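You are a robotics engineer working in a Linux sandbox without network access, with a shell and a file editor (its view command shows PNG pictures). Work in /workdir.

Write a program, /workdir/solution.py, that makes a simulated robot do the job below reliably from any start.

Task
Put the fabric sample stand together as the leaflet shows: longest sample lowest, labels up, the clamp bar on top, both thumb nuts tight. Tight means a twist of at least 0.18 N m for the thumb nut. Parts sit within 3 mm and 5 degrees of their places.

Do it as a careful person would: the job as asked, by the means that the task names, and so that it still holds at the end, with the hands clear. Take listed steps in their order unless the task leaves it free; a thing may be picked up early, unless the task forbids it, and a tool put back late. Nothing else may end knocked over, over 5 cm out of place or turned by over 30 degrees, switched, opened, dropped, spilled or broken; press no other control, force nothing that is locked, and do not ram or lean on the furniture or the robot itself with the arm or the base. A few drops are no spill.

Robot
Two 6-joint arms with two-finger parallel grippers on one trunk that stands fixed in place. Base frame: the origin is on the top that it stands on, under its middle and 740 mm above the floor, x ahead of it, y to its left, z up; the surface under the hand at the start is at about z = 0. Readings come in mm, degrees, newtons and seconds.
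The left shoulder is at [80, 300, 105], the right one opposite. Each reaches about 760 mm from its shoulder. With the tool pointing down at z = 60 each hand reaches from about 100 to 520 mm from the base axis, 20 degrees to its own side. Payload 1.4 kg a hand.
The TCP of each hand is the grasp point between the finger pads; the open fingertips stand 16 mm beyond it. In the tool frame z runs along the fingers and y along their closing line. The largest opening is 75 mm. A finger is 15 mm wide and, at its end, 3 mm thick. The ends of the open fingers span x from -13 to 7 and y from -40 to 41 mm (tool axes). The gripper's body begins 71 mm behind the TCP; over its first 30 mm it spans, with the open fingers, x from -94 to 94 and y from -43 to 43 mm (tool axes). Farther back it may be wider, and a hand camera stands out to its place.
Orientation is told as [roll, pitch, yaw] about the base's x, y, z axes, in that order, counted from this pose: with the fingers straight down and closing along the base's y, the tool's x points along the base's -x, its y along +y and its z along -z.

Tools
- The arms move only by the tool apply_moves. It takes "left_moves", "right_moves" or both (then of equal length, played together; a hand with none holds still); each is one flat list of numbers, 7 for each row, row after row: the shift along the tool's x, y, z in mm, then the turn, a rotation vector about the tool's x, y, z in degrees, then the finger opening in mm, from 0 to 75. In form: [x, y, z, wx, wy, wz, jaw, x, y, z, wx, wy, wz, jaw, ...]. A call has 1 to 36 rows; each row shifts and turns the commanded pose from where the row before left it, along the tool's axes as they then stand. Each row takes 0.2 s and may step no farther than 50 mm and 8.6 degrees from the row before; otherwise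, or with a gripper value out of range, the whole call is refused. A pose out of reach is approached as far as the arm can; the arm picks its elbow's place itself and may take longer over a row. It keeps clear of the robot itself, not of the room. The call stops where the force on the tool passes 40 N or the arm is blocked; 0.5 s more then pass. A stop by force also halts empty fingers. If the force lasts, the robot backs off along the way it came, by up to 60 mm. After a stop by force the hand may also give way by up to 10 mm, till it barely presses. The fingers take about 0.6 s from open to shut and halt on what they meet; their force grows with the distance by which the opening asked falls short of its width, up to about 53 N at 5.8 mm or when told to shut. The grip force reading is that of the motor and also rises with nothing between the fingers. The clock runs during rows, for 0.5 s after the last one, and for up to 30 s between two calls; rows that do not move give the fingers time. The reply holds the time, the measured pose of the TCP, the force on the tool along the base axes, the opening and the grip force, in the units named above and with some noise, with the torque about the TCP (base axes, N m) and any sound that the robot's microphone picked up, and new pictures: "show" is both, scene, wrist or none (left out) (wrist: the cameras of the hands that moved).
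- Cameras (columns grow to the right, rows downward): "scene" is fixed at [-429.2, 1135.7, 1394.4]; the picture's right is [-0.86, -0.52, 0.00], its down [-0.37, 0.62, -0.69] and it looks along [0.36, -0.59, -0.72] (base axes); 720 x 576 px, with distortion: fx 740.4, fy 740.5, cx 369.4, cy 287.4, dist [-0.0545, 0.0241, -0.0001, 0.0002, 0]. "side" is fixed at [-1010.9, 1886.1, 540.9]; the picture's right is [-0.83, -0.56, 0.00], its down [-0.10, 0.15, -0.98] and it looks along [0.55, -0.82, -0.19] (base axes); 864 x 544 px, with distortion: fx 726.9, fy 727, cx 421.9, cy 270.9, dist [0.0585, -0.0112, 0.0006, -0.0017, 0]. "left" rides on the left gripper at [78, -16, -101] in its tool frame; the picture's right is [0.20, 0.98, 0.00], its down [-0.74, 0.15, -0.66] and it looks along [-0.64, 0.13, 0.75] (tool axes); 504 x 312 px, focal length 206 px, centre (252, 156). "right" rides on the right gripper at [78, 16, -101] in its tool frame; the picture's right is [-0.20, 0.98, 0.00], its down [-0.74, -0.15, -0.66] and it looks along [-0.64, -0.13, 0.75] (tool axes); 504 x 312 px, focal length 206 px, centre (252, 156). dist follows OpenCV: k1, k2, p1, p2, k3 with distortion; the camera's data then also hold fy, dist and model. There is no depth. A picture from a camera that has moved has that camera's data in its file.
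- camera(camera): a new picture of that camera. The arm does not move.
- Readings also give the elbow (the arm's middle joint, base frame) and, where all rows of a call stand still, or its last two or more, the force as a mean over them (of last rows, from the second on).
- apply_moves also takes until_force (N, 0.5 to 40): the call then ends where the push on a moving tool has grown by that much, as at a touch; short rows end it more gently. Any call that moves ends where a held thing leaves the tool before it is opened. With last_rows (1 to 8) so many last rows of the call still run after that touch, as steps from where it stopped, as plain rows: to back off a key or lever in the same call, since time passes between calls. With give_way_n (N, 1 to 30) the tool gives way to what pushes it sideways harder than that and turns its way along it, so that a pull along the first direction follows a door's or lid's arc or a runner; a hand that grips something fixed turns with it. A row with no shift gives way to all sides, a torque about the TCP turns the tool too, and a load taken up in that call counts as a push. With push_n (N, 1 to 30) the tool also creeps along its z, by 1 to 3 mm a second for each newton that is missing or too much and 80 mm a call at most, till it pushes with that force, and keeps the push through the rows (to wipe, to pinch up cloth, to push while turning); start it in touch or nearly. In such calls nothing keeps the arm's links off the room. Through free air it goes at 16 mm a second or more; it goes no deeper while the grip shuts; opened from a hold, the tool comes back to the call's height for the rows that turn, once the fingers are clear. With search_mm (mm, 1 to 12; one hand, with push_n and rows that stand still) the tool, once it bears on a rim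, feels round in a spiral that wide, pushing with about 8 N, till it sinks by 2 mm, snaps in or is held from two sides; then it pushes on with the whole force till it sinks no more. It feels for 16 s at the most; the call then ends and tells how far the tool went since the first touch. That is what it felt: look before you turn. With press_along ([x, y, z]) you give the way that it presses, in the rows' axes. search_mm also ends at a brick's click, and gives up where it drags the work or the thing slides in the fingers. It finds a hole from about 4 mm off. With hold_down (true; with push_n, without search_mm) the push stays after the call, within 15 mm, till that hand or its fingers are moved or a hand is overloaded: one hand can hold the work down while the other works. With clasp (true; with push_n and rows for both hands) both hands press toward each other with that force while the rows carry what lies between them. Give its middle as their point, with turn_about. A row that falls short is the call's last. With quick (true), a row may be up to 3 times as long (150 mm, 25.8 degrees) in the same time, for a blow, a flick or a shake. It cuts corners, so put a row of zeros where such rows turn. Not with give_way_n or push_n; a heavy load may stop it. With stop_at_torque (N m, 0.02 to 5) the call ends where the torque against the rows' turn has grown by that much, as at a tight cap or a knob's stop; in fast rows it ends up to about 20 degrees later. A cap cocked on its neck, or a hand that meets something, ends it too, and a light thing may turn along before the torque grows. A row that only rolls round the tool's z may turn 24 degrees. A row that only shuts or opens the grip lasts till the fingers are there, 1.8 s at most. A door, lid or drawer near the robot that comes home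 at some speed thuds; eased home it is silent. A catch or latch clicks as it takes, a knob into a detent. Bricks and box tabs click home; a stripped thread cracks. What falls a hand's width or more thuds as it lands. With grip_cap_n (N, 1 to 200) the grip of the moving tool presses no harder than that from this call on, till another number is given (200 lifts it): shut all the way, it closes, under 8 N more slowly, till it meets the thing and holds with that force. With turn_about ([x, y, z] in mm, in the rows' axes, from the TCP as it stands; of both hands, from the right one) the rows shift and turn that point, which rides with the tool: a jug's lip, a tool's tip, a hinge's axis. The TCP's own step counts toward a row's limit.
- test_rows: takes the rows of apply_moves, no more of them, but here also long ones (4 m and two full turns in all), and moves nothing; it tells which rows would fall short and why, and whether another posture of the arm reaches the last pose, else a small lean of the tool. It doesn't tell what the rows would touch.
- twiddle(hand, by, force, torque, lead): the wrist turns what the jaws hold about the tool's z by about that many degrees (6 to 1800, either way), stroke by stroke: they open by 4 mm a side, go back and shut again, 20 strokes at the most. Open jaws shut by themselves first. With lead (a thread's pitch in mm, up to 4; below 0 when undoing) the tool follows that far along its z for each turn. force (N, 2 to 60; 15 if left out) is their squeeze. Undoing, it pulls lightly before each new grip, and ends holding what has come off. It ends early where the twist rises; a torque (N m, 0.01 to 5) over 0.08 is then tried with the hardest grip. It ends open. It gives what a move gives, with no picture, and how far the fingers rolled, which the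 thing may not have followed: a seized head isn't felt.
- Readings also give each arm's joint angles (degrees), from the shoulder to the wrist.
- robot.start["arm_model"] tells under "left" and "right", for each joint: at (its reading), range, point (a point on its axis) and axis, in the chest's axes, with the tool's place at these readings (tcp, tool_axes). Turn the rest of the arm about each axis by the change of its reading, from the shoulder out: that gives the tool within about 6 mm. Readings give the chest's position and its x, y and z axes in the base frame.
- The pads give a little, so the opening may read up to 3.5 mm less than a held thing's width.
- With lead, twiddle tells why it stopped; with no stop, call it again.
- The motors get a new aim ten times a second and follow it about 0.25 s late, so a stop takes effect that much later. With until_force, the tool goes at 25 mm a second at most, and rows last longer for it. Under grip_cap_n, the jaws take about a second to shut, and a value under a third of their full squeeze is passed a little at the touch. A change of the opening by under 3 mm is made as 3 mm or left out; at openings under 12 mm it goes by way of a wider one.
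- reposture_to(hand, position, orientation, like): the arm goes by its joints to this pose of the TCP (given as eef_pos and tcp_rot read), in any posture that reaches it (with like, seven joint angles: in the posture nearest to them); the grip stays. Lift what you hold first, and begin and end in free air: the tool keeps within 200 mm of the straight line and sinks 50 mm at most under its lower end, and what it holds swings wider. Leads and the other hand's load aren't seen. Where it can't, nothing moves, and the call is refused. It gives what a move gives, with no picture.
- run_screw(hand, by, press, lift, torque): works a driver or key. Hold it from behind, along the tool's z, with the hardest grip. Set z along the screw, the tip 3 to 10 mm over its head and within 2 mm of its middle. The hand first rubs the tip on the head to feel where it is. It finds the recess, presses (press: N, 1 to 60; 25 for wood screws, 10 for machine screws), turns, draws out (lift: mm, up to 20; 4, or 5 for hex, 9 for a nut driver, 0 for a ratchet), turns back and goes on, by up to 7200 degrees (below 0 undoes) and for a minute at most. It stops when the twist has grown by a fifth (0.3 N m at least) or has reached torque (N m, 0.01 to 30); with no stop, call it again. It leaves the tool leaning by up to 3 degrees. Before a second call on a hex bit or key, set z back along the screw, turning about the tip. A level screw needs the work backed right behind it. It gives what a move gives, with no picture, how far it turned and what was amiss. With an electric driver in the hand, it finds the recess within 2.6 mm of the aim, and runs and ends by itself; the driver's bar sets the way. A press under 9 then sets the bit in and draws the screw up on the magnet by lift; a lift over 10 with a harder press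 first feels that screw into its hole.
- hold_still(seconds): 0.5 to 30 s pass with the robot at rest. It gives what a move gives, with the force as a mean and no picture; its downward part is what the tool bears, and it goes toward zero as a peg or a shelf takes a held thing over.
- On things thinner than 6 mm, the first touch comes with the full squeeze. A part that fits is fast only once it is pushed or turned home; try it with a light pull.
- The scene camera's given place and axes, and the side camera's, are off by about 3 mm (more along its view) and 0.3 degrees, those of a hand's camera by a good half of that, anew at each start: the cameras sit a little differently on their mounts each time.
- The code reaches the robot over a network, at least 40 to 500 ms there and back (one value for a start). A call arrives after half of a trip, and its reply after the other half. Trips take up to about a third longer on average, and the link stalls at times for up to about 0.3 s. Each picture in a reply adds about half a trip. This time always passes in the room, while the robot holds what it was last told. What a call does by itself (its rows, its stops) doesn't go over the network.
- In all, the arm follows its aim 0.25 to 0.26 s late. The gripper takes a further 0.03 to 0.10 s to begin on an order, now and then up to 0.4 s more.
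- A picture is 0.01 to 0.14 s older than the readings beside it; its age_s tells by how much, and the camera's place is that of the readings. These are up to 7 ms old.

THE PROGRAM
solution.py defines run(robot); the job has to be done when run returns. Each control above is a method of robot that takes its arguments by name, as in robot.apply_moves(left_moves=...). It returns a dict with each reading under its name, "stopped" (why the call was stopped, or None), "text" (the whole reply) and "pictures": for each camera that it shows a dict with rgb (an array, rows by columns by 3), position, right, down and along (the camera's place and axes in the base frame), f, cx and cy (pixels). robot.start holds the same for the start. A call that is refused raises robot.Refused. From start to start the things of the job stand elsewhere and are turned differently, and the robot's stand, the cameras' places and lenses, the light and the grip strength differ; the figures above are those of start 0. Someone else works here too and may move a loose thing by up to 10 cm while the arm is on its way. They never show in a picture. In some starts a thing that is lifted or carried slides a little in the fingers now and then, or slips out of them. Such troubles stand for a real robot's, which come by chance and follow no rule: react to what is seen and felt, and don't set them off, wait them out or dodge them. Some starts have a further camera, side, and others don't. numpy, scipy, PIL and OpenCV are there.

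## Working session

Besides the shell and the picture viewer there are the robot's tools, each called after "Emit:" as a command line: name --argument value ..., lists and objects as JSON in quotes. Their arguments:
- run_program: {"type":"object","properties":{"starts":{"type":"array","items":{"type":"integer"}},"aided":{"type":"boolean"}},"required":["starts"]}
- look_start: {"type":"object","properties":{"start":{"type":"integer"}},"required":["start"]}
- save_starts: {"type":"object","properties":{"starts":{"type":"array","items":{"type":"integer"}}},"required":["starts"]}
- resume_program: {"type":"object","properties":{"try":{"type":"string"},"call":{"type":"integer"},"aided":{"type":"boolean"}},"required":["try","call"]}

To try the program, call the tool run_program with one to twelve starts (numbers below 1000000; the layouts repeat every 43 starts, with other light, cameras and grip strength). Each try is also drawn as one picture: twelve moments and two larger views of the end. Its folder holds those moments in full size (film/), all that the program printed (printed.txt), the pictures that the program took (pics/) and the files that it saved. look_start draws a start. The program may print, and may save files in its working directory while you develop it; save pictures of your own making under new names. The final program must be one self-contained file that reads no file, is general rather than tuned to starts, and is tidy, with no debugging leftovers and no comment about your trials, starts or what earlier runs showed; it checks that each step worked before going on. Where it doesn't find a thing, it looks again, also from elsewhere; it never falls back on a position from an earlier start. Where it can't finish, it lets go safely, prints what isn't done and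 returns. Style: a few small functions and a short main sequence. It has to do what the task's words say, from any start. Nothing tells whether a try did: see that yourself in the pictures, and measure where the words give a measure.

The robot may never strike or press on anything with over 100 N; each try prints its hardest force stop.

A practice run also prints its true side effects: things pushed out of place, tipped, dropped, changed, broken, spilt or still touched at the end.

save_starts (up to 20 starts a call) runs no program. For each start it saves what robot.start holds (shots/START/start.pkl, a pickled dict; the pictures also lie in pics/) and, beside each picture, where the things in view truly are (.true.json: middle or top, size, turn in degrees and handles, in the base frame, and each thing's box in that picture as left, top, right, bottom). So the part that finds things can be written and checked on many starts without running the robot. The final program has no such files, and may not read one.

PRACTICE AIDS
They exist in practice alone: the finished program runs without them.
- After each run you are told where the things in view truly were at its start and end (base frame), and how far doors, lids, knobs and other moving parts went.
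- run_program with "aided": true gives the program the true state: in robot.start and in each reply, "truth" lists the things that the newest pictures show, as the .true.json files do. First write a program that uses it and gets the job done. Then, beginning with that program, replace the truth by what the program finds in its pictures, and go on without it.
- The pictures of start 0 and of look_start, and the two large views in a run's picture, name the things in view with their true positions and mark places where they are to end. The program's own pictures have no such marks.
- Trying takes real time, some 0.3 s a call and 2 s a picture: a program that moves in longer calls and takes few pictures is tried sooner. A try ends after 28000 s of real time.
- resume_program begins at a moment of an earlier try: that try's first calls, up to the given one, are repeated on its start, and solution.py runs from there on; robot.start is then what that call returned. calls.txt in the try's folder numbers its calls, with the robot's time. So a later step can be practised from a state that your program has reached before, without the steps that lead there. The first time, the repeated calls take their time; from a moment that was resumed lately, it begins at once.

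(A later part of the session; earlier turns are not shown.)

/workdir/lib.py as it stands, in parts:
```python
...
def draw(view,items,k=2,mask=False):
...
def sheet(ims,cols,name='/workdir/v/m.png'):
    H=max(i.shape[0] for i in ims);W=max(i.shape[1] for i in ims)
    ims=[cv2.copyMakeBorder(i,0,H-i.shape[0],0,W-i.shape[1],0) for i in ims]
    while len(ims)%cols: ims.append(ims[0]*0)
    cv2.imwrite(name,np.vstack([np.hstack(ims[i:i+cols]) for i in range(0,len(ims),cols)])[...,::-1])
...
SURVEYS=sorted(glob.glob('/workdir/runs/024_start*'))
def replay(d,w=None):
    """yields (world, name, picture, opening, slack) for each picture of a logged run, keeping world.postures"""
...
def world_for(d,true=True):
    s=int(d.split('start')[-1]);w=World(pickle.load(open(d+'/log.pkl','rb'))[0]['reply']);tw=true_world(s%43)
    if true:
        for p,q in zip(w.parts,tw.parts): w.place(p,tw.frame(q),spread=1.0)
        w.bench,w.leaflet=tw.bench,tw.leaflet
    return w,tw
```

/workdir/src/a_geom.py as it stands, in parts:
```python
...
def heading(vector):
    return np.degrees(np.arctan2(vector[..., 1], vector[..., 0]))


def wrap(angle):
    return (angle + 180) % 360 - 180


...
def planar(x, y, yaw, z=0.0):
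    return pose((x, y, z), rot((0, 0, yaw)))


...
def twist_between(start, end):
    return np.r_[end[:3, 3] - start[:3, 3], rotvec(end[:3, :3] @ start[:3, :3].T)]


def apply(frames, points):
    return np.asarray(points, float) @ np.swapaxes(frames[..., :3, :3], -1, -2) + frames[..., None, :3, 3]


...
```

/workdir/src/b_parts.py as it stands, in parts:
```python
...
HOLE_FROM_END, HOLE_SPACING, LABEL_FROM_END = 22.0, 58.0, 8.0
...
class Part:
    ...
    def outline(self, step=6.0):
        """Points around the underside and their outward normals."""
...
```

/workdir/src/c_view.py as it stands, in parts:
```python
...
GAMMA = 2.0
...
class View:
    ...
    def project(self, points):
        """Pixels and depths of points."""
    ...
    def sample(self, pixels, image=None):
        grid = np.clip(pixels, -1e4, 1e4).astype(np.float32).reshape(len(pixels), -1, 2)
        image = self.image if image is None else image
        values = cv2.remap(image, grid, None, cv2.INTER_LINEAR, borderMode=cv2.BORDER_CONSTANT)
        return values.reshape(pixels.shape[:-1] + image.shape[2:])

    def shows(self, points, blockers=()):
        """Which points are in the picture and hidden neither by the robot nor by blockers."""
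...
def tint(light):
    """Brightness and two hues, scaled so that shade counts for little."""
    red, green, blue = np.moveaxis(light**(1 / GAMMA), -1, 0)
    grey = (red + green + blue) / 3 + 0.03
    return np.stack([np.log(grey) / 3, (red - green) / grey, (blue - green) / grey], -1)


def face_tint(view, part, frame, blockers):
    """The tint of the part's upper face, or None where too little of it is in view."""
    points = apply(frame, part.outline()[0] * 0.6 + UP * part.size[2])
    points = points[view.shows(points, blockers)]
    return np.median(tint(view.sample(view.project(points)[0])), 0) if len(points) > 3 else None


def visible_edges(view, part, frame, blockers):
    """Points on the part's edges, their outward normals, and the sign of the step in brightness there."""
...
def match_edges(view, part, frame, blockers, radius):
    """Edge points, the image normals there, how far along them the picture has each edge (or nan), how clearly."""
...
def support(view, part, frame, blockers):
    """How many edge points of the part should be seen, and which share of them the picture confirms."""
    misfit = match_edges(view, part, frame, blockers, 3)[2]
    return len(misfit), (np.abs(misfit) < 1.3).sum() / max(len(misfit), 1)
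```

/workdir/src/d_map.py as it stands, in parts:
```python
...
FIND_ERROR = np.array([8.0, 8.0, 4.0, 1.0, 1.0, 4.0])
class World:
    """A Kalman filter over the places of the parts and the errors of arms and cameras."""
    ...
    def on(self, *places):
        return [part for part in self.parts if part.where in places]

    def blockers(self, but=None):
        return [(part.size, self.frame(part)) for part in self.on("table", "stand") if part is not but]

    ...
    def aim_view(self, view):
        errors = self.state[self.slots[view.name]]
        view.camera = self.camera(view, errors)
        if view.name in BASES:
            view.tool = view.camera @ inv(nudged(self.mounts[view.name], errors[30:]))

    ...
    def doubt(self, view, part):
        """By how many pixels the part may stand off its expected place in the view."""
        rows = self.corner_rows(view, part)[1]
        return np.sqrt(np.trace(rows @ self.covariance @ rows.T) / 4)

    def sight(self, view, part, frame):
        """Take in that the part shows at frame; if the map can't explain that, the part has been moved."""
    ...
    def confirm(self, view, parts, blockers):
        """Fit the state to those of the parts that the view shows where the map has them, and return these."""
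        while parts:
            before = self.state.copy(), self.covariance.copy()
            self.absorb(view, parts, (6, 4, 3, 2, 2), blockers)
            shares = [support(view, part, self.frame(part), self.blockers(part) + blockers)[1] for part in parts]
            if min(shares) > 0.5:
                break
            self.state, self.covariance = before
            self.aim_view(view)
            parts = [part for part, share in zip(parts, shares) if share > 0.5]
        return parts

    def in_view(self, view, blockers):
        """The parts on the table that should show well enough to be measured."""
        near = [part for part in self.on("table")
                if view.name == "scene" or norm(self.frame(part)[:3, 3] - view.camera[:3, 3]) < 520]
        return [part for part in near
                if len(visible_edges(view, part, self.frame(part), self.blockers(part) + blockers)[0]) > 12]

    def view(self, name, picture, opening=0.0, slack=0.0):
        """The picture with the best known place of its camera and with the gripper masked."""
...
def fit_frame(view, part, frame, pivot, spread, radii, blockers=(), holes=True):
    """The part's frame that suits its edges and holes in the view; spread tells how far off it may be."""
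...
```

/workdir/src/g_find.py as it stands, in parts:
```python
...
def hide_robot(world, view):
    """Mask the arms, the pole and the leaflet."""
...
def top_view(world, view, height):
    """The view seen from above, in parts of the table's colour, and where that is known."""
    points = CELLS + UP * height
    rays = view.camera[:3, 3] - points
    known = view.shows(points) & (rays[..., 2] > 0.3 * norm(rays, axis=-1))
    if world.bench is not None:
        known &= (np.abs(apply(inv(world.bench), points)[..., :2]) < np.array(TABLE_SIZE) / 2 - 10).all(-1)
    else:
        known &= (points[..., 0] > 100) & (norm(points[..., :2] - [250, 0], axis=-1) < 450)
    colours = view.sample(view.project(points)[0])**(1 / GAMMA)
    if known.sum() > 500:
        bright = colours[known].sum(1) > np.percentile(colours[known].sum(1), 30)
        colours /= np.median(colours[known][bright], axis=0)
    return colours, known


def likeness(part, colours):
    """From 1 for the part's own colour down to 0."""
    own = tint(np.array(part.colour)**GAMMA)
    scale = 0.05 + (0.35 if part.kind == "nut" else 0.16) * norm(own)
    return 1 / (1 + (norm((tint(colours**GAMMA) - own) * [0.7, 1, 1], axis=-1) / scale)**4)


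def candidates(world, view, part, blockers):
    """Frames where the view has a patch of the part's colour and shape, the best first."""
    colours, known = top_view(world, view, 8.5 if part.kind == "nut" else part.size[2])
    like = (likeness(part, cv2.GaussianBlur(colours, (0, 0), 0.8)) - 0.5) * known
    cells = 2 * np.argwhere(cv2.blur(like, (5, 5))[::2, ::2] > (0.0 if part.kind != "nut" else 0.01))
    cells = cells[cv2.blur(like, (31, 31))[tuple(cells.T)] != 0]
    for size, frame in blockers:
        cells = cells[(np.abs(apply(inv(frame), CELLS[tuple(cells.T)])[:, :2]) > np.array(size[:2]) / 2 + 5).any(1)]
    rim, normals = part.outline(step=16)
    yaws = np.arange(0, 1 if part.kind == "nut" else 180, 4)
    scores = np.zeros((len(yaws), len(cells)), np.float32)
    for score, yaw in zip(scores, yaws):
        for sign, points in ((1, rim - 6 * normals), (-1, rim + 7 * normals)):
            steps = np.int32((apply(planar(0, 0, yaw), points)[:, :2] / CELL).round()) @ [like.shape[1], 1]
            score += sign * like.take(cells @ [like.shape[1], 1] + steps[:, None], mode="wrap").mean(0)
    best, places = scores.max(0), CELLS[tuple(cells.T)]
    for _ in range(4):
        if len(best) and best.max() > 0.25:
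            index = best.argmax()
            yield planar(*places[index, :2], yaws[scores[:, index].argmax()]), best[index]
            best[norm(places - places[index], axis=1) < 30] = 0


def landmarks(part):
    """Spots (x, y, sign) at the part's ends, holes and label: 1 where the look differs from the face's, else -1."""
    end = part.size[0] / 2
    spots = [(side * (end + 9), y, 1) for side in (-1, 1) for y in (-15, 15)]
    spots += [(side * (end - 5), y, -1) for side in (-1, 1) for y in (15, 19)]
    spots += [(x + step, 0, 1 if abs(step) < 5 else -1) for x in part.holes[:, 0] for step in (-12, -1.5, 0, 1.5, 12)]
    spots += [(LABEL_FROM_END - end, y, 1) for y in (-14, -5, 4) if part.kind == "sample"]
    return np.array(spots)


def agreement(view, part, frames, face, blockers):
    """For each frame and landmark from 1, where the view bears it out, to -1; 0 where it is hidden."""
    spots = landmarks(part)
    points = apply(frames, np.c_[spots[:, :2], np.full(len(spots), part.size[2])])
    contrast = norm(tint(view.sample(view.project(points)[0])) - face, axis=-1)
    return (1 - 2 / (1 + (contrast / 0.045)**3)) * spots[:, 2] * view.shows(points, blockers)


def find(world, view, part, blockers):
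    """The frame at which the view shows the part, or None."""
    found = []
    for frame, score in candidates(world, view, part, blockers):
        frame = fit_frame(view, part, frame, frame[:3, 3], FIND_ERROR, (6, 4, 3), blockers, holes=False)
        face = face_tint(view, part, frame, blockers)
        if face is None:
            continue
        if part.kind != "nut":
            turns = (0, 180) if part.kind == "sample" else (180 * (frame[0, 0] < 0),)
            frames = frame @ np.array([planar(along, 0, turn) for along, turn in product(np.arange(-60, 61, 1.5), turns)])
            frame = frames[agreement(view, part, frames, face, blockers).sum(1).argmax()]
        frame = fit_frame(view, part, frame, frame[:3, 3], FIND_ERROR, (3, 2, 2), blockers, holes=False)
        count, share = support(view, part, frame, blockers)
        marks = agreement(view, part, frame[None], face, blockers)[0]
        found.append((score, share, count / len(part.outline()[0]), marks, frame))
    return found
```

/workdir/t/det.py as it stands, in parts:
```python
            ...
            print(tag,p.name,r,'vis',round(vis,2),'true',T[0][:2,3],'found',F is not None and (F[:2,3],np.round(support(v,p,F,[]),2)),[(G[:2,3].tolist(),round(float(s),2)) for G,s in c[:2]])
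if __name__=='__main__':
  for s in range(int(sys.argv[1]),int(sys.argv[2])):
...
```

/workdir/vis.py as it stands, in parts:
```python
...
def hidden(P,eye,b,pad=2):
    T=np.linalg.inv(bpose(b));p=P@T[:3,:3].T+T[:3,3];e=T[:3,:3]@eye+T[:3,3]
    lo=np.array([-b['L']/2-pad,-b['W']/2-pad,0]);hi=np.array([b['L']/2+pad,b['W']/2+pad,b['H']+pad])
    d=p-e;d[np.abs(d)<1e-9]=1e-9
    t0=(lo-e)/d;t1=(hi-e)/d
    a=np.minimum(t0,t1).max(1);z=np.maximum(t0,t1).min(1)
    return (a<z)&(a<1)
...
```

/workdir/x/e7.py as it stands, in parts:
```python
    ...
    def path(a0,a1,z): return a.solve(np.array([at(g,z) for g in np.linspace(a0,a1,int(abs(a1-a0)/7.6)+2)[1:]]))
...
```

View /workdir/v/m.png

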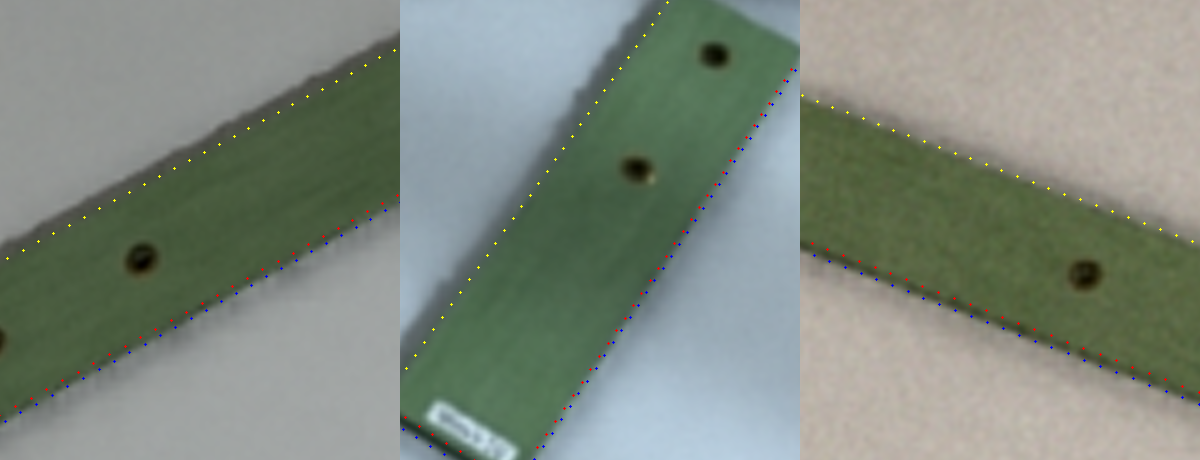

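```bash
cd /workdir && python3 - <<'E'
s=open('src/g_find.py').read()
a=s.index('    colours = view.sample(view.project(points)[0])**(1 / GAMMA)');b=s.index('def likeness')
s=s[:a]+'''    colours = view.sample(view.project(points)[0])**(1 / GAMMA)
    return colours / table_colour(colours, known), known


def table_colour(colours, known):
    """The colour that the bare table has around each cell."""
    small, known = colours[::4, ::4], known[::4, ::4]
    if known.sum() < 30:
        return 1.0
    bright = small[known].sum(1) > np.percentile(small[known].sum(1), 30)
    table = np.median(small[known][bright], axis=0)
    for tolerance in (0.12, 0.06, 0.04):
        bare = known * np.exp(-(norm(tint(small**GAMMA) - tint(table**GAMMA), axis=-1) / tolerance)**4)
        weight = cv2.GaussianBlur(bare, (0, 0), 7)[..., None]
        table = (cv2.GaussianBlur(small * bare[..., None], (0, 0), 7) + 0.01 * table) / (weight + 0.01)
    return cv2.resize(table, colours.shape[1::-1]) + 1e-3


'''+s[b:]
i=s.index('def find(')
s=s[:i]+'''def marked(view, part, frame, blockers):
    """Whether the view shows an end of the part and its holes at frame."""
    marks = agreement(view, part, frame[None], blockers)[0]
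    holes = marks[8:8 + 5 * len(part.holes)].reshape(-1, 5)[:, 1:4].mean(1)
    return marks[:4].sum() > 0.8 and (len(holes) == 0 or holes.max() > 0.6 and holes.min() > -0.1)


def find(world, view, part, blockers):
    """The frame at which the view shows the part, or None."""
    for frame in candidates(world, view, part, blockers):
        frame = fit_frame(view, part, frame, frame[:3, 3], FIND_ERROR, (6, 4, 3), blockers, holes=False)
        if part.kind != "nut":
            turns = (0, 180) if part.kind == "sample" else (180 * (frame[0, 0] < 0),)
            frames = frame @ np.array([planar(along, 0, turn) for along, turn in product(np.arange(-60, 61, 1.5), turns)])
            frame = frames[agreement(view, part, frames, blockers).sum(1).argmax()]
        frame = fit_frame(view, part, frame, frame[:3, 3], FIND_ERROR, (4, 3, 2, 2), blockers, holes=False)
        count, share = support(view, part, frame, blockers)
        if share > 0.5 and count > 0.5 * len(part.outline()[0]) and (part.kind == "nut" or marked(view, part, frame, blockers)):
            return frame
    return None


def locate(world, view, part, blockers, confirmed):
    """Search the view for the part and put it on the map; return whether that worked."""
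    rivals = [other for other in world.on("table", "stand") if other is not part and
              (other in confirmed or other.where == "stand" or part.kind == "nut")]
    frame = find(world, view, part, blockers + [(other.size, world.frame(other)) for other in rivals])
    if frame is None:
        return False
    before = world.state.copy(), world.covariance.copy(), part.where
    world.sight(view, part, frame)
    if world.confirm(view, [part], blockers):
        return True
    world.state, world.covariance, part.where = before
    world.aim_view(view)
    return False


def observe(world, view, blockers):
    """Bring the map up to date with the view; return the parts that it shows."""
    hide_robot(world, view)
    confirmed = []
    for part in world.in_view(view, blockers):
        if part.kind != "nut" and world.doubt(view, part) > 4 and locate(world, view, part, blockers, confirmed):
            confirmed.append(part)
    confirmed += world.confirm(view, [part for part in world.in_view(view, blockers) if part not in confirmed], blockers)
    for part in world.in_view(view, blockers) + world.on("lost"):
        if part not in confirmed and locate(world, view, part, blockers, confirmed):
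            confirmed.append(part)
    for part in confirmed:
        ways = world.frame(part) @ np.array([np.eye(4), planar(0, 0, 180)])
        if part.kind == "sample" and np.diff(agreement(view, part, ways, world.blockers(part) + blockers).sum(1)) > 4:
            world.state[part.slot][2] += 180
    return confirmed
'''
s=s.replace('''def agreement(view, part, frames, face, blockers):
    """For each frame and landmark from 1, where the view bears it out, to -1; 0 where it is hidden."""
    spots = landmarks(part)
''','''def agreement(view, part, frames, blockers):
    """For each frame and landmark from 1, where the view bears it out, to -1; 0 where it is hidden."""
    spots, face = landmarks(part), face_tint(view, part, frames[len(frames) // 2], blockers)
    if face is None:
        return np.zeros((len(frames), len(spots)))
''')
s=s.replace('''        if len(best) and best.max() > 0.25:
            index = best.argmax()
            yield planar(*places[index, :2], yaws[scores[:, index].argmax()]), best[index]
''','''        if len(best) and best.max() > {"foot": 0.4, "nut": 0.6}.get(part.kind, 0.27):
            index = best.argmax()
            yield planar(*places[index, :2], yaws[scores[:, index].argmax()])
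''')
open('src/g_find.py','w').write(s)
s=open('src/c_view.py').read()
s=s.replace('''    misfit = match_edges(view, part, frame, blockers, 3)[2]
    return len(misfit), (np.abs(misfit) < 1.3).sum() / max(len(misfit), 1)''','''    found = np.abs(match_edges(view, part, frame, blockers, 3)[2]) < 1.3
    count = (found | (visible_edges(view, part, frame, blockers)[2] >= 0)).sum()
    return count, found.sum() / max(count, 1)''')
open('src/c_view.py','w').write(s)
E
cat > t/sv.py <<'E'
import sys;sys.path.insert(0,'/workdir')
from lib import *
# whole survey replay: map against truth after each picture
def err(w,tw):
    o=[]
    for p,q in zip(w.parts,tw.parts):
        if p.where=='lost': o.append('  -  ');continue
        T=[tw.frame(q)] if p.kind!='nut' else [tw.frame(n) for n in tw.parts[-2:]]
        F=w.frame(p);e=min((twist_between(G,F) for G in T),key=lambda e:norm(e[:2]))
        a=abs(wrap(heading(F[:3,0])-heading(T[0][:3,0])));a=0 if p.kind=='nut' else min(a,180-a) if p.kind=='bar' else a
        o.append(f'{norm(e[:2]):3.0f}'+('F' if a>90 else '!' if a>4 else ' ')+('*' if p in ok else ' '))
    return ''.join(o)
if __name__=='__main__':
  for d in SURVEYS[int(sys.argv[1])::2]:
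    w,tw=world_for(d,False);print(d[-8:])
    for i,(n,pic,op,sl) in enumerate(replay(d,w)):
        t=time.time();v=w.view(n,pic,op,sl);ok=observe(w,v,[])
        if w.bench is None and w.foot.where=='table': w.bench=w.frame(w.foot);w.leaflet=tw.leaflet
        print(f' {i:2d} {n:5s}',err(w,tw),f'{time.time()-t:.1f}s')
E
export OMP_NUM_THREADS=1 OPENBLAS_NUM_THREADS=1; time (python3 t/sv.py 0 >/tmp/a0 2>&1 & python3 t/sv.py 1 >/tmp/a1 2>&1; wait); paste /tmp/a0 /tmp/a1 | expand -t 72
```

```text
start134                                                                start138
  0 scene   -    6 *  -    -    5 *  3 *  6 *  6 *  -    4 *  -   3.3s    0 scene   7 *  6 *  -    7 *  7 *  7 *  -    4 *  6 *  8 *  -   3.3s
  1 scene   2 *  5 *  4 *  -    4 *  3 *  6 *  5 *  6 *  3 *  -   1.6s    1 scene   6 *  6 *  -    7 *  7 *  7 *  9 *  4 *  6 *  8 *  6 * 1.3s
  2 left    2 *  2 *  2 *  2 *  1 *  3 *  1    1    3    1    -   1.6s    2 left    6 *  7    4 *  3 *  7 *  4 *  9    8    6    5    6   2.3s
  3 right   3 *  2 *  3    4    2 *  4    1 *  3 *  4    3    -   0.8s    3 right   5 *  7 *  4 *  3    6 *  4    7 *  8    5    4    5 * 0.7s
  4 left    7    6    7    8 *  6    9 *  5    6    7    7 * 11 * 1.6s    4 left   12   14   12   11 * 13   12 * 13   15   13   11   13   0.3s
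  5 scene   8 *  6 *  8 *  9 *  7 *  9 *  5 *  6 *  9 *  7 * 11 * 0.5s    5 right   8    8 *  8   10    7 *  9    7 *  8 *  8    8    8   0.5s
  6 left   11 *  9 * 11 * 12    9 * 12    8    9   11 * 10   13   0.3s    6 scene   8 *  8 *  8 * 10 *  7 *  9 *  7 *  8 *  8 *  8 *  8 * 0.8s
  7 right   8 *  4 *  8   11    6 * 10    6    4 *  7 *  9   13   0.5s    7 left   10 *  9   11 * 12    9   11 *  8    9    9 * 10   10 * 0.6s
  8 left    8 *  5    8   11 *  7 * 11 *  6    4    8    9 * 13   0.7s    8 right   9 *  8 * 11 * 12    8 * 11    7    8    8 * 10    9 * 1.1s
  9 right   8    5    8   11    7 * 10    6 *  4    7    9   13   0.3s    9 left    9    8   11   12    8   11    7    8    8   10 *  9   0.1s
start141                                                                 10 right   9    8   11   12    8   11    7 *  8    8   10    9   0.1s
  0 scene   -    1 *  2 *  -    -    -    -    2 *  1 *  2 *  3 * 2.3s  start143
  1 scene   -    3    0 *  -    -    -    -    4 *  2    0    2 * 1.1s    0 scene   -    -    -    7 *  -    8 *  -    6 *  7 *  7 *  7 * 2.5s
  2 left    2 *  4 *  2 *  -    -    -    -    5    4 *  2 *  2 * 1.3s    1 scene   -    -    -    6 *  5 *  6 *  -    4 *  5 *  6 *  5 * 1.3s
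  3 right   2 *  3 *  2    -    3 *  -    4 *  4 *  3 *  2    2   1.6s    2 left    -    -    -    2 *  1    1 *  -    2    1    1 *  2 * 1.1s
  4 left    2 *  4    3 *  3 *  4    3 *  5    4    3    3 *  2 * 1.2s    3 right   4 *  -    -    8    6 *  7 *  -    5    5 *  8    6 * 2.1s
  5 scene   2 *  4    3 *  2 *  4 *  2 *  5    4 *  3    2    2 * 0.4s    4 left    3    -    -   20 *  5    6    -    5    4    7    5   0.9s
  6 left    2 *  4 *  3 *  2    4 *  2    5    5    4 *  3 *  2   0.6s    5 right   5 *  -    -   20    7    8    -    7    6    9    7   1.4s
  7 right   2 *  3 *  3    3    4 *  2    5    4    3 *  3    3   0.6s    6 scene   2    5 *  -   13 *  5 *  4 *  7 *  5 *  4 *  4 *  4 * 1.6s
  8 left    3 *  4    3 *  3    4    3 *  5    4    3    3    3   0.7s    7 left    2    2    9 * 13    1    3 *  4    3    3    3 * 19 * 1.8s
  9 right   2    3    3    3    4 *  2    4 *  4    3    2    3   0.3s    8 right  14 *  3    8 * 14    2    3F*  5    2    1    3   35 * 1.2s
start147                                                                  9 left   14    3    8   14    2    3F   5    2    1    3   35   0.1s
  0 scene   9 *  -    9 *  8 *  9 *  8 *  -    -    -    9 *  -   3.0s   10 right  12 *  7 *  6   16    6 *  2F   9 *  5    2    3   33   0.9s
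  1 scene   9 *  -    9 *  7 *  9 *  8 *  -    -   44 *  9 *  -   2.0s  start148
  2 left    6    -    6 *  4 *  5    5 *  -    -   40    6    6 * 1.2s    0 scene   -   10 *  -    8 * 11 *  9 *  -    9 * 10 *  8 *  -   2.8s
  3 right   3 *  -    3 *  3 *  3 *  3 *  -    -    2 *  3    4 * 1.6s    1 scene   9 * 10 *  -    8 * 10 *  9 *  -    8 *  9 *  8 *  9 * 1.4s
  4 left    3    -    3    3    3    3    -    -    2    3    4   0.4s    2 left    7 *  7    6 *  6 *  8 *  7 *  -    6    7    6 *  7   1.0s
  5 right   7 *  6 *  7    7    7 *  7    7 *  4 *  6 *  7    8   1.3s    3 right   6 *  6 *  5    5    6 *  6    -    5    6    5    5   0.8s
  6 scene   7 *  6 *  8 *  7 *  7 *  7 *  7    4 *  6 *  7 *  8   0.7s    4 left    5    5    3 *  4 *  5    4 *  -    4    4    3 *  3 * 0.5s
  7 left    4    3    4 *  3 *  4    4 *  4    4    4    5 *  5 * 0.5s    5 right   4    4    3    3    4    3    -    3 *  3    2    3   1.0s
  8 right   5 *  4    5 *  4 *  5    4 *  5    4    5    5 *  5 * 0.3s    6 scene   4 *  4 *  3 *  3 *  4 *  3 *  5 *  3 *  3 *  2    3 * 0.8s
  9 right   4 *  3 *  5    4    4 *  4    4 *  4    4    5    5   0.4s    7 left    4 *  4    3 *  4    4 *  4    6    4    4 *  3    3   0.2s
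start151                                                                  8 right   6 *  7 *  4    2    6 *  3    8    6    6 *  3    3   0.2s
  0 scene   3 *  -    3 *  2 *  4 *  4 *  -    -    3 *  2 *  2 * 2.9s    9 left    5 *  7    4 *  3 *  6    4 *  8    6    6    3    3 * 0.9s
  1 scene   3 *  4 *  4 *  3 *  5 *  4 *  9 *  -    5 *  4 *  3 * 1.8s   10 right   5    6    4    2    6 *  3    8 *  6    6    3    3   0.4s
  2 left    1    2    1 *  1 *  2    1 *  7    -    2    1    1   0.6s  start157
  3 right   0 *  1 *  0 *  1 *  1 *  1 *  6    -    2 *  1 *  1   1.7s    0 scene   3 *  -    4 *  -    4 * 63F*  -    -    2 *  4 *  -   2.6s
  4 left    0    1    0    1    1    1    6    -    2    1    1   0.2s    1 scene   2 *  -    2 *  3 *  2 * 62F   -    -    2 *  3 *  -   1.7s
  5 right   7 *  9 *  6    5    9 *  5   15 * 12 *  9 *  7    6   0.9s    2 left    2    -    1 *  1 *  3   60F   -    -    3    2    1 * 1.8s
  6 scene   7 *  9 *  7 *  5 *  9 *  6 * 15 * 11 *  9 *  7 *  6 * 0.6s    3 right   2 *  -    2 *  1    4 * 62F   -    -    4    2 *  1 * 1.9s
  7 left    6    8    5 *  3 *  8    4 * 14   11    8    6    4 * 0.3s    4 left    1    -    1    2 *  3   60F   -    -    2    2    2   0.6s
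  8 right   7 *  9    6 *  4 *  9 *  5   15   12    9    7 *  5 * 0.6s    5 right   1 *  -    1    2    1 * 60F   3 *  4 *  0    2    2   1.3s
  9 left    7    9    6    4    9    4 * 15   12    9    7    5   0.3s    6 scene   1 * 67F*  1 *  2 *  0 * 60F   1 *  3    1 *  1 *  2 * 1.4s
 10 right   7 *  9 *  6    4    9 *  5   15 * 11    9    7 *  5   0.8s    7 left    1   67F   1 *  2 *  1   60F*  1    2    0    1    2 * 0.2s
start158                                                                  8 right   1 * 67F   1 *  2    0   60F*  1    2    1    1    2 * 0.2s
  0 scene   -    4 *  4 *  -    -    4 *  5 *  4 *  -    4 *  -   3.2s    9 left    1   67F   1    2 *  1   60F   1    2    1    2    2   0.2s
  1 scene   -    4    4 *  -    -    4 *  5 *  5 *  -    4 *  -   1.4s   10 right   1 * 67F   1 *  1    0 * 60F   1 *  2    1    1 *  1   0.6s
  2 left    -    3 *  2 *  -    -    3    4    3    -    2 *  -   2.9s  start163
  3 right   7 *  3 *  3    -    5 *  3    5 *  3 *  -    3    -   2.2s    0 scene   7 *  8 *  6 *  6 *  9 *  6 *  -    -    -    7 *  -   3.0s
  4 left    5 *  4    4 *  5 *  4    4 *  5    5    -    5 *  4 * 1.5s    1 scene   7 *  7 *  5 *  6 *  8 *  6 *  9 *  7 * 21 *  6 *  5 * 1.6s
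  5 scene   5 *  4    4 *  4 *  4    4 *  5 *  5 *  -    5    4 * 0.6s    2 left    3    3    1 *  2    4    2 *  4    3   23    2 *  2   0.7s
  6 left    4 *  4 *  3    3    4 *  3    5    5    -    4    3   0.4s    3 right   4 *  5 *  3 *  4    5 *  3 *  5    4 * 21    3 *  3   0.9s
  7 left    4    4    3    3    4    3    5    5    -    5 *  3 * 0.3s    4 left    4    5    3    4    5    3    5    4   21    3    3   0.1s
  8 right   2    2    2    3    1    2    2 *  2    -    2    1   0.3s    5 right  13 * 13 * 13   13   14 * 13   15   12 * 30   13   13   0.6s
start166                                                                  6 scene  13 * 13 * 13 * 13 * 14 * 13 * 15 * 12 * 31   13 * 13 * 0.6s
  0 scene   -    2 *  -    -    3 *  3 *  4 *  2 *  3 *  3 *  2 * 2.9s    7 left   14   13   13 * 14 * 14   14 * 15   13   31   14   14   0.5s
  1 scene   5 *  3 *  3 *  -    4 *  3 *  5 *  3 *  4 *  3 *  3 * 1.4s    8 right  14 * 13   13 * 14 * 14 * 14 * 16   13   31   14 * 14 * 0.4s
  2 left    2 *  3    2 *  4 *  3    2 *  4    4    3    3 *  1   0.8s    9 right  14 * 13 * 13   14   14 * 14   15   13   30 * 14   14   0.5s
  3 right   5 *  3 *  4 *  4    4 *  4    5 * 19F*  3 *  4    5   0.9s  start169
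  4 left    1    1    1 *  2 *  1    1 *  3   19F   1    2    1   0.5s    0 scene   9 *  -    -    8 *  -   10 *  -    -    9 * 10 * 11 * 3.4s
  5 right   5    5 *  3    2    4    3    5 * 15F*  4    3    4   0.4s    1 scene   9 *  -    -    9 *  -   10 * 14 *  -    8 *  9 * 11 * 2.6s
  6 scene   5 *  5 *  3 *  2 *  5 *  3 *  5 * 15F*  4 *  3 *  4   0.6s    2 left    7 *  -    7 *  6    -    6 * 12    8 *  6    7    8 * 2.1s
  7 left    4 *  4    2 *  2    4    2 *  4   14F   3 *  2    3   0.3s    3 right   2 *  -    2 *  2    2 *  3 *  5    1 *  1 *  3    4   1.8s
  8 right   5 *  5 *  3    2    5 *  3    6   14F*  5 *  3    3   0.5s    4 left    2    -    2    2    2    3    5    1    1    3    4   0.2s
  9 left    4    5    3    2 *  5    3 *  5   14F   5    3 *  3   0.3s    5 right   3    2 *  3    3    3 *  4    7    0 *  2    4    5   0.9s
 10 right   5    6 *  3    3    5 *  3    6 * 14F   5    4    3   0.6s    6 scene   3 *  3 *  4 *  4 *  3 *  5 *  6 *  1    2 *  4 *  5 * 0.8s
                                                                          7 left    5 *  5    6 *  6 *  6    7 *  8    4    4    5 *  8 * 0.7s
                                                                          8 right   5 *  5    6 *  6 *  6    7 *  8    3    4 *  5 *  8   0.3s
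                                                                          9 left    5    5    6    6    6    7    8    3    4    5    8   0.1s
                                                                         10 right   5    5 *  6    6    6 *  7    8    3 *  4    5    8   0.3s
real	1m11.811s
user	2m5.200s
sys	0m11.157s
```

```bash
cd /workdir && cat > t/sv2.py <<'E'
import sys;sys.path.insert(0,'/workdir')
from lib import *
# args: start:picture:part ...  -> crop around part after observe
ims=[]
for a in sys.argv[1:]:
    s,I,k=map(int,a.split(':'));d=f'/workdir/runs/024_start{s}';w,tw=world_for(d,False)
    for i,(n,pic,op,sl) in enumerate(replay(d,w)):
        v=w.view(n,pic,op,sl);ok=observe(w,v,[])
        if w.bench is None and w.foot.where=='table': w.bench=w.frame(w.foot);w.leaflet=tw.leaflet
        if i==I: break
    p=w.parts[k];F=w.frame(p);K=3 if n=='scene' else 2
    print(a,p.name,np.round(support(v,p,F,w.blockers(p)),2),''.join('+' if x>.3 else '-' if x<-.3 else '.' for x in agreement(v,p,F[None],w.blockers(p))[0]))
    im=draw(v,[(q,w.frame(q)) for q in w.on('table')],K,True);c=np.int32(v.project(F[:3,3])[0]*K)
    im=cv2.copyMakeBorder(im,200,200,200,200,0);c=np.clip(c,0,np.array(im.shape[1::-1])-400)
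    ims.append(im[c[1]:c[1]+400,c[0]:c[0]+400])
sheet(ims,3)
E
python3 t/sv2.py 157:0:5 157:6:1 163:1:8 166:3:7 143:4:3 143:8:5
```

```text
157:0:5 red sample [77.    0.66] ++..--++-++++.+++++++
157:6:1 navy sample [123.     0.74] ..++.+--++++--+++-.++
163:1:8 clamp bar [64.    0.72] ++..--++-++++-+++-
166:3:7 grey sample [46.    0.41] ++..--+++++++++++.+++
143:4:3 green sample [51.  1.] ..++..++.+++++++++...
143:8:5 red sample [22.    0.45] ++..++............++-
```

View /workdir/v/m.png

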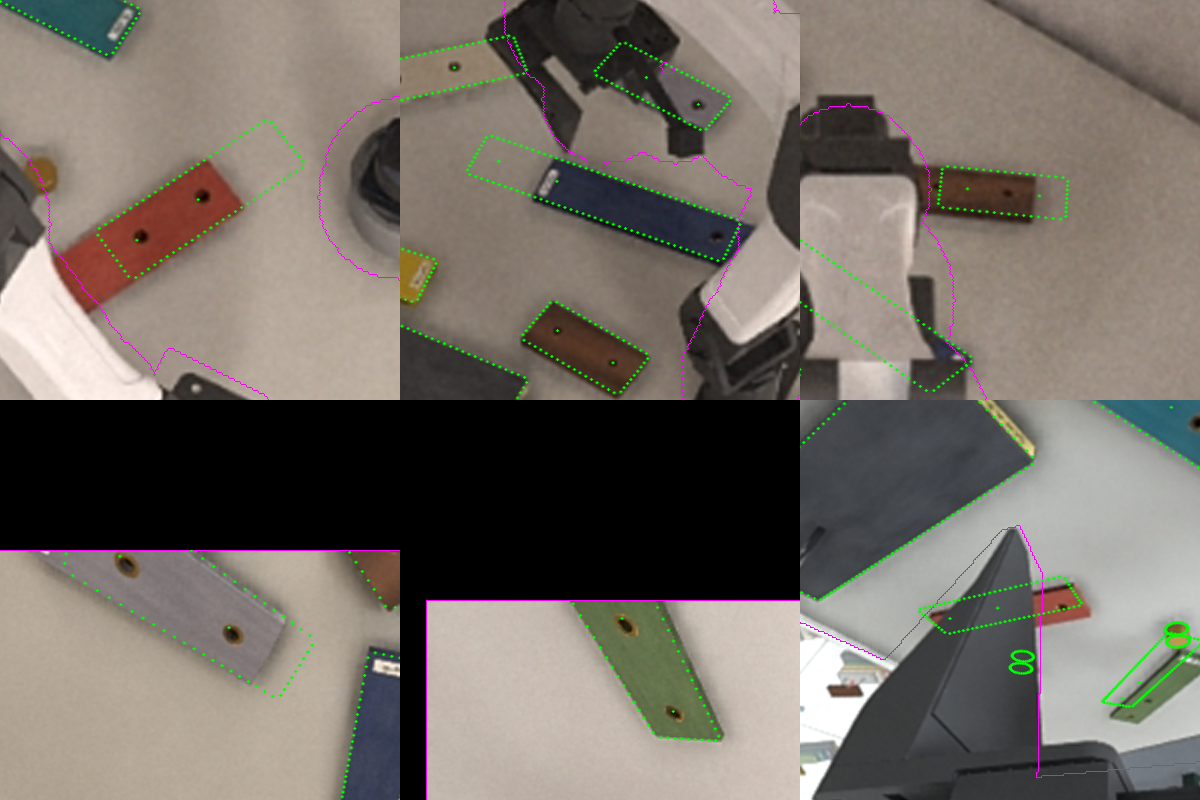

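```bash
cd /workdir && python3 - <<'E'
s=open('src/g_find.py').read()
a=s.index('def landmarks');b=s.index('def find(')
s=s[:a]+s[b:]
s=s.replace('''            frame = frames[agreement(view, part, frames, blockers).sum(1).argmax()]
''','''            scores = agreement(view, part, frames, blockers).reshape(-1, len(turns))
            frame = frames[cv2.blur(scores, (1, 3)).argmax()]
''')
s=s.replace('''        if share > 0.5 and count > 0.5 * len(part.outline()[0]) and (part.kind == "nut" or marked(view, part, frame, blockers)):
            return frame
''','''        if share > 0.5 and count > 0.5 * len(part.outline()[0]):
            if part.kind == "nut" or agreement(view, part, frame[None], blockers) > (0.6 if part.kind == "foot" else 2.2):
                return frame
''')
a=s.index('    for part in confirmed:\n        ways');b=s.index('    return confirmed',a)
s=s[:a]+s[b:]
open('src/g_find.py','w').write(s)
s=open('src/c_view.py').read()
s+='''

def agreement(view, part, frames, blockers):
    """For each frame: how many of the part's ends, holes and label the view bears out, less twice those it denies."""
    face, end = face_tint(view, part, frames[len(frames) // 2], blockers), part.size[0] / 2
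    if face is None or part.kind == "nut":
        return np.zeros(len(frames))
    marks = [[[(side * (end + 7), y), (side * (end - 5), y)] for y in (14, 19)] for side in (-1, 1)]
    marks += [[[(x, 0), (x + step, 0)] for step in (-11, 11)] for x in part.holes[:, 0]]
    marks += [[[(LABEL_FROM_END - end, y), (20 - end, y)] for y in (-12, 2)]] * (part.kind == "sample")
    points = apply(frames, [(x, y, part.size[2]) for x, y in np.reshape(marks, (-1, 2))])
    mark, beside = np.moveaxis(tint(view.sample(view.project(points)[0])).reshape(len(frames), -1, 2, 3), 2, 0)
    scale = 0.035 + 0.1 * norm(tint(np.array(part.colour)**GAMMA))
    stands_out = 1 - 1 / (1 + (norm(mark - beside, axis=-1) / scale)**3)
    on_face = 1 / (1 + (norm((beside - face) * [0.3, 1, 1], axis=-1) / (1.5 * scale))**4)
    votes = (2 * np.minimum(stands_out, on_face) - 1) * view.shows(points, blockers).reshape(len(frames), -1, 2).all(2)
    return np.minimum(votes, 2 * votes).sum(1) / 2


def shown(view, part, frame, blockers):
    """Whether the view bears out the part at frame."""
    return support(view, part, frame, blockers)[1] > 0.5 and agreement(view, part, frame[None], blockers)[0] > -0.5
'''
open('src/c_view.py','w').write(s)
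s=open('src/d_map.py').read()
s=s.replace('''            shares = [support(view, part, self.frame(part), self.blockers(part) + blockers)[1] for part in parts]
            if min(shares) > 0.5:
                break
''','''            kept = [part for part in parts if shown(view, part, self.frame(part), self.blockers(part) + blockers)]
            if kept == parts:
                break
''').replace('''            parts = [part for part, share in zip(parts, shares) if share > 0.5]
''','''            parts = kept
''')
open('src/d_map.py','w').write(s)
s=open('t/sv2.py').read().replace("''.join('+' if x>.3 else '-' if x<-.3 else '.' for x in agreement(v,p,F[None],w.blockers(p))[0])","agreement(v,p,F[None],w.blockers(p))");open('t/sv2.py','w').write(s)
s=open('t/sv.py').read().replace("        print(f' {i:2d} {n:5s}',err(w,tw),f'{time.time()-t:.1f}s')","        if i in(1,3,6) or len(sys.argv)>2 or i>=9: print(f' {i:2d} {n:5s}',err(w,tw))");open('t/sv.py','w').write(s)
E
export OMP_NUM_THREADS=1 OPENBLAS_NUM_THREADS=1; time (python3 t/sv.py 0 >/tmp/a0 2>&1 & python3 t/sv.py 1 >/tmp/a1 2>&1; wait); paste /tmp/a0 /tmp/a1 | expand -t 68
```

```text
start134                                                            start138
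  1 scene   2 *  6 *  4 *  -    5 *  3 *  6 *  5 *  -    3 *  -       1 scene   7 *  6 *  -    7 *  7 *  -    9 *  4 *  6 *  8 *  6 *
  3 right   1 *  2 *  1    -    1 *  2    2 *  2 *  -    0    -       3 right   2 *  3 *  -    2    2 *  -    5 *  4    1    3    1 *
  6 left   14 * 12 * 13 * 13   12 * 14   11   12   13 * 12   13       6 scene   1 *  1 *  2 *  3 *  1 *  -    4 *  3 *  1 *  3 *  1 *
  9 right  10    6   10   12    8 * 11    6 *  5    8   10   12       9 left   29    2   32    4    0    -    3    3    2    3 *  2  
start141                                                             10 right  29    1   32    3    0    -    3 *  3    2    3    2  
  1 scene   -    -    0 *  -    -    -    -    4 *  -    1 *  1     start143
  3 right   5 *  8 *  5    -    -    -   18 *  9 *  8 *  5    4       1 scene   -    -    -    6 *  5 *  6 *  -    4 *  5 *  5 *  5 *
  6 left    5 *  9 *  7    5    -    6   16   10    8    7    5 *     3 right   5 *  -    -    7    4 *  6 *  -    3    4 *  6    6 *
  9 right   3    5    5    5    -    5   10 *  5    4    6    3       6 scene   6    4 *  -   11 * 25   10 *  3 *  4 *  6 * 11 * 11 *
start147                                                              9 left   19    4   14   12   26   10    4    3    6   11   40  
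  1 scene   8 *  -    8 *  7 *  -    7 *  -    -    -    8 *  -      10 right  18    6   13   11   24 * 10   24 *  4    7   11   37  
  3 right   2 *  -    3 *  3 *  2 *  3 *  -    -    1 *  3    4 *   start148
  6 scene   4 *  -    5 *  4 *  4 *  5 *  -    5 *  4 *  5 *  5       1 scene   9 * 10 *  -    7 * 10 *  9 *  -    8 *  9 *  8 *  9 *
  9 right   4 *  2 *  4    3    3 *  3    -    5    3    4    4       3 right   6 *  6 *  5    5    6 *  5    -    5    6    5    5  
start151                                                              6 scene   4 *  5 *  3 *  4 *  5 *  4 *  6 *  4 *  4 *  3    4 *
  1 scene   3 *  4 *  4 *  3 *  5 *  4 *  9 *  -    5 *  4 *  3 *     9 left    8 * 10    7 *  4 *  9    5 * 13   10    9    5    6 *
  3 right   0 *  1 *  0 *  1 *  1 *  1 *  6    -    2 *  1 *  1      10 right   8   11    7    3   10 *  5   13 * 11   10    5    6  
  6 scene   7 *  9 *  6 *  5 *  9 *  5 * 15 * 11 *  9 *  7 *  6 *   start157
  9 left    7    9    5    4    9    4 * 15   12    9    6    5       1 scene   2 *  -    3 *  4 *  2 *  3 *  -    -    2 *  3 *  -  
 10 right   7 *  9 *  5    4    8 *  4   14   12    9    7 *  5       3 right   3 *  -    3 *  2    4 *  2    -    -    4    3 *  2 *
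start158                                                              6 scene   1 *  -    1 *  2 *  1 *  2    1 *  3    1 *  1 *  1 *
  1 scene   -    4    4 *  -    -    4 *  -    4 *  -    4 *  -       9 left    1    -    1    2 *  1    2    1    2    1    2    2  
  3 right   8 *  4 *  3    -    6 *  4    7 *  4 *  -    4   18      10 right   1 *  -    1 *  2    0 *  2    1 *  2    1    1 *  1  
  6 left    4 *  4 *  3 *  3    4 *  3    5    5    -    4    4     start163
start166                                                              1 scene   7 *  8 *  5 *  6 *  9 *  6 * 10 *  7 *  -    6 *  5 *
  1 scene   4 *  3 *  3 *  -    4 *  3 *  6 *  3 *  4 *  3 *  3 *     3 right   4 *  5 *  3 *  4    5 *  4 *  5    4 *  -    3 *  3  
  3 right   4 *  3 *  4 *  4    4 *  4    4 *  2 *  3 *  3    4       6 scene  14 * 13 * 13 * 13 * 14 * 13 * 15 * 13 *  -   13 * 13 *
  6 scene   1 *  1 *  1 *  1 *  1 *  1 *  2 *  2 *  1 *  2 *  1       9 right  14 * 13 * 13   14   14 * 14   15   13    -   14   14  
  9 left    3    4    2    1 *  4    2 *  4    4    3    2 *  2     start169
 10 right   4    5 *  3    2    5 *  2    6 *  6    5    3    3       1 scene   -    -    -    7 *  -    -    -    -    6 *  7 *  9 *
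                                                                      3 right   6 *  -    -   18    -    3 *  -    -    5 * 18   21  
                                                                      6 scene   5   22 *  -   18 *  -    1    -    5    4   18 * 21 *
                                                                      9 left    3   23    -    8    -    1    -    5    2   14   22  
                                                                     10 right   3    5 *  -    8    7 *  1    -    7 *  2   13   22  
real	1m23.719s
user	2m29.982s
sys	0m12.143s
```

```bash
cd /workdir && cat > t/sv3.py <<'E'
import sys;sys.path.insert(0,'/workdir')
from lib import *
import lib
_place=World.place
def pl(s,part,frame,where='table',spread=15.):
    if part.where!='lost' and spread==60: print('     REPLACE',part.name,twist_between(s.frame(part),frame)[[0,1,5]])
    _place(s,part,frame,where,spread)
World.place=pl
sys.path.insert(0,'t');import sv
ims=[]
s=sys.argv[1];d=f'/workdir/runs/024_start{s}';w,tw=world_for(d,False)
for i,(n,pic,op,sl) in enumerate(replay(d,w)):
    v=w.view(n,pic,op,sl);sv.ok=ok=observe(w,v,[])
    if w.bench is None and w.foot.where=='table': w.bench=w.frame(w.foot);w.leaflet=tw.leaflet
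    e=w.state[w.slots[n]]
    print(f' {i:2d} {n:5s}',sv.err(w,tw),e[:6].round(1),e[24:30].round(1))
    if n!='scene': ims.append(draw(v,[(q,w.frame(q)) for q in w.on('table')],1,True))
sheet(ims,3)
E
python3 t/sv3.py 143
```

```text
  0 scene   -    -    -    7 *  -    8 *  -    6 *  -    7 *  7 * [ 0.  -0.  -0.3 -0.   0.1 -0. ] []
  1 scene   -    -    -    6 *  5 *  6 *  -    4 *  5 *  5 *  5 * [ 0.  -0.  -0.5  0.1  0.2 -0. ] []
  2 left    2 *  -    -    3 *  3    4 *  -    3    4    3 *  3 * [-0.4 -0.7 -0.8 -2.  -1.4 -1.6] [-0.1 -0.7 -0.5 -0.4 -0.7 -0. ]
  3 right   5 *  -    -    7    4 *  6 *  -    3    4 *  6    6 * [-0.4  0.6  0.3  1.3 -1.3  1.1] [ 0.8 -0.8  1.6 -0.1  1.  -0. ]
     REPLACE green sample [  0.2  -21.09   1.31]
  4 left    6    -    -   13 *  5    7    -    4    5    7    7   [-0.2 -1.1 -0.7 -1.7 -0.8 -2. ] [-0.7 -0.3 -1.  -1.  -0.5 -0. ]
     REPLACE yellow sample [ -6.66 -21.74   0.25]
  5 right   7 *  -    -   13   17 *  8    -    5    6    8    8   [-0.3  1.   0.4  1.1 -1.1  0.8] [ 1.3 -1.2  1.5 -0.1  0.5 -0. ]
  6 scene   6    4 *  -   11 * 25   10 *  3 *  4 *  6 * 11 * 11 * [ 0.2  4.1  0.9  0.1  0.3 -0.5] []
  7 left    6    4   14 * 12   26   11 *  3    4    6   11   11   [-0.1 -0.6 -1.3 -3.1 -1.1 -2.4] [-3.7  2.3  0.1 -0.2  0.5 -0. ]
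     REPLACE foot [-7.03 20.64 -0.58]
     REPLACE second thumb nut [-2.66 37.18  0.34]
  8 right  19 *  4   14   12   26   10    4    3    6   11   40 * [-0.7  1.5  0.1  1.1 -1.4  0.6] [ 3.7 -3.1  2.9  0.1  0.5 -0.1]
  9 left   19    4   14   12   26   10    4    3    6   11   40   [-0.1 -0.6 -1.3 -3.2 -1.1 -2.4] [-3.7  2.1  0.  -0.2  0.5 -0. ]
     REPLACE beige sample [ -1.26 -19.89  -0.14]
 10 right  18    6   13   11   24 * 10   24 *  4    7   11   37   [-2.   1.5  0.3  1.3 -0.9  2.1] [ 4.  -2.   2.6 -0.   0.3 -0.2]
```

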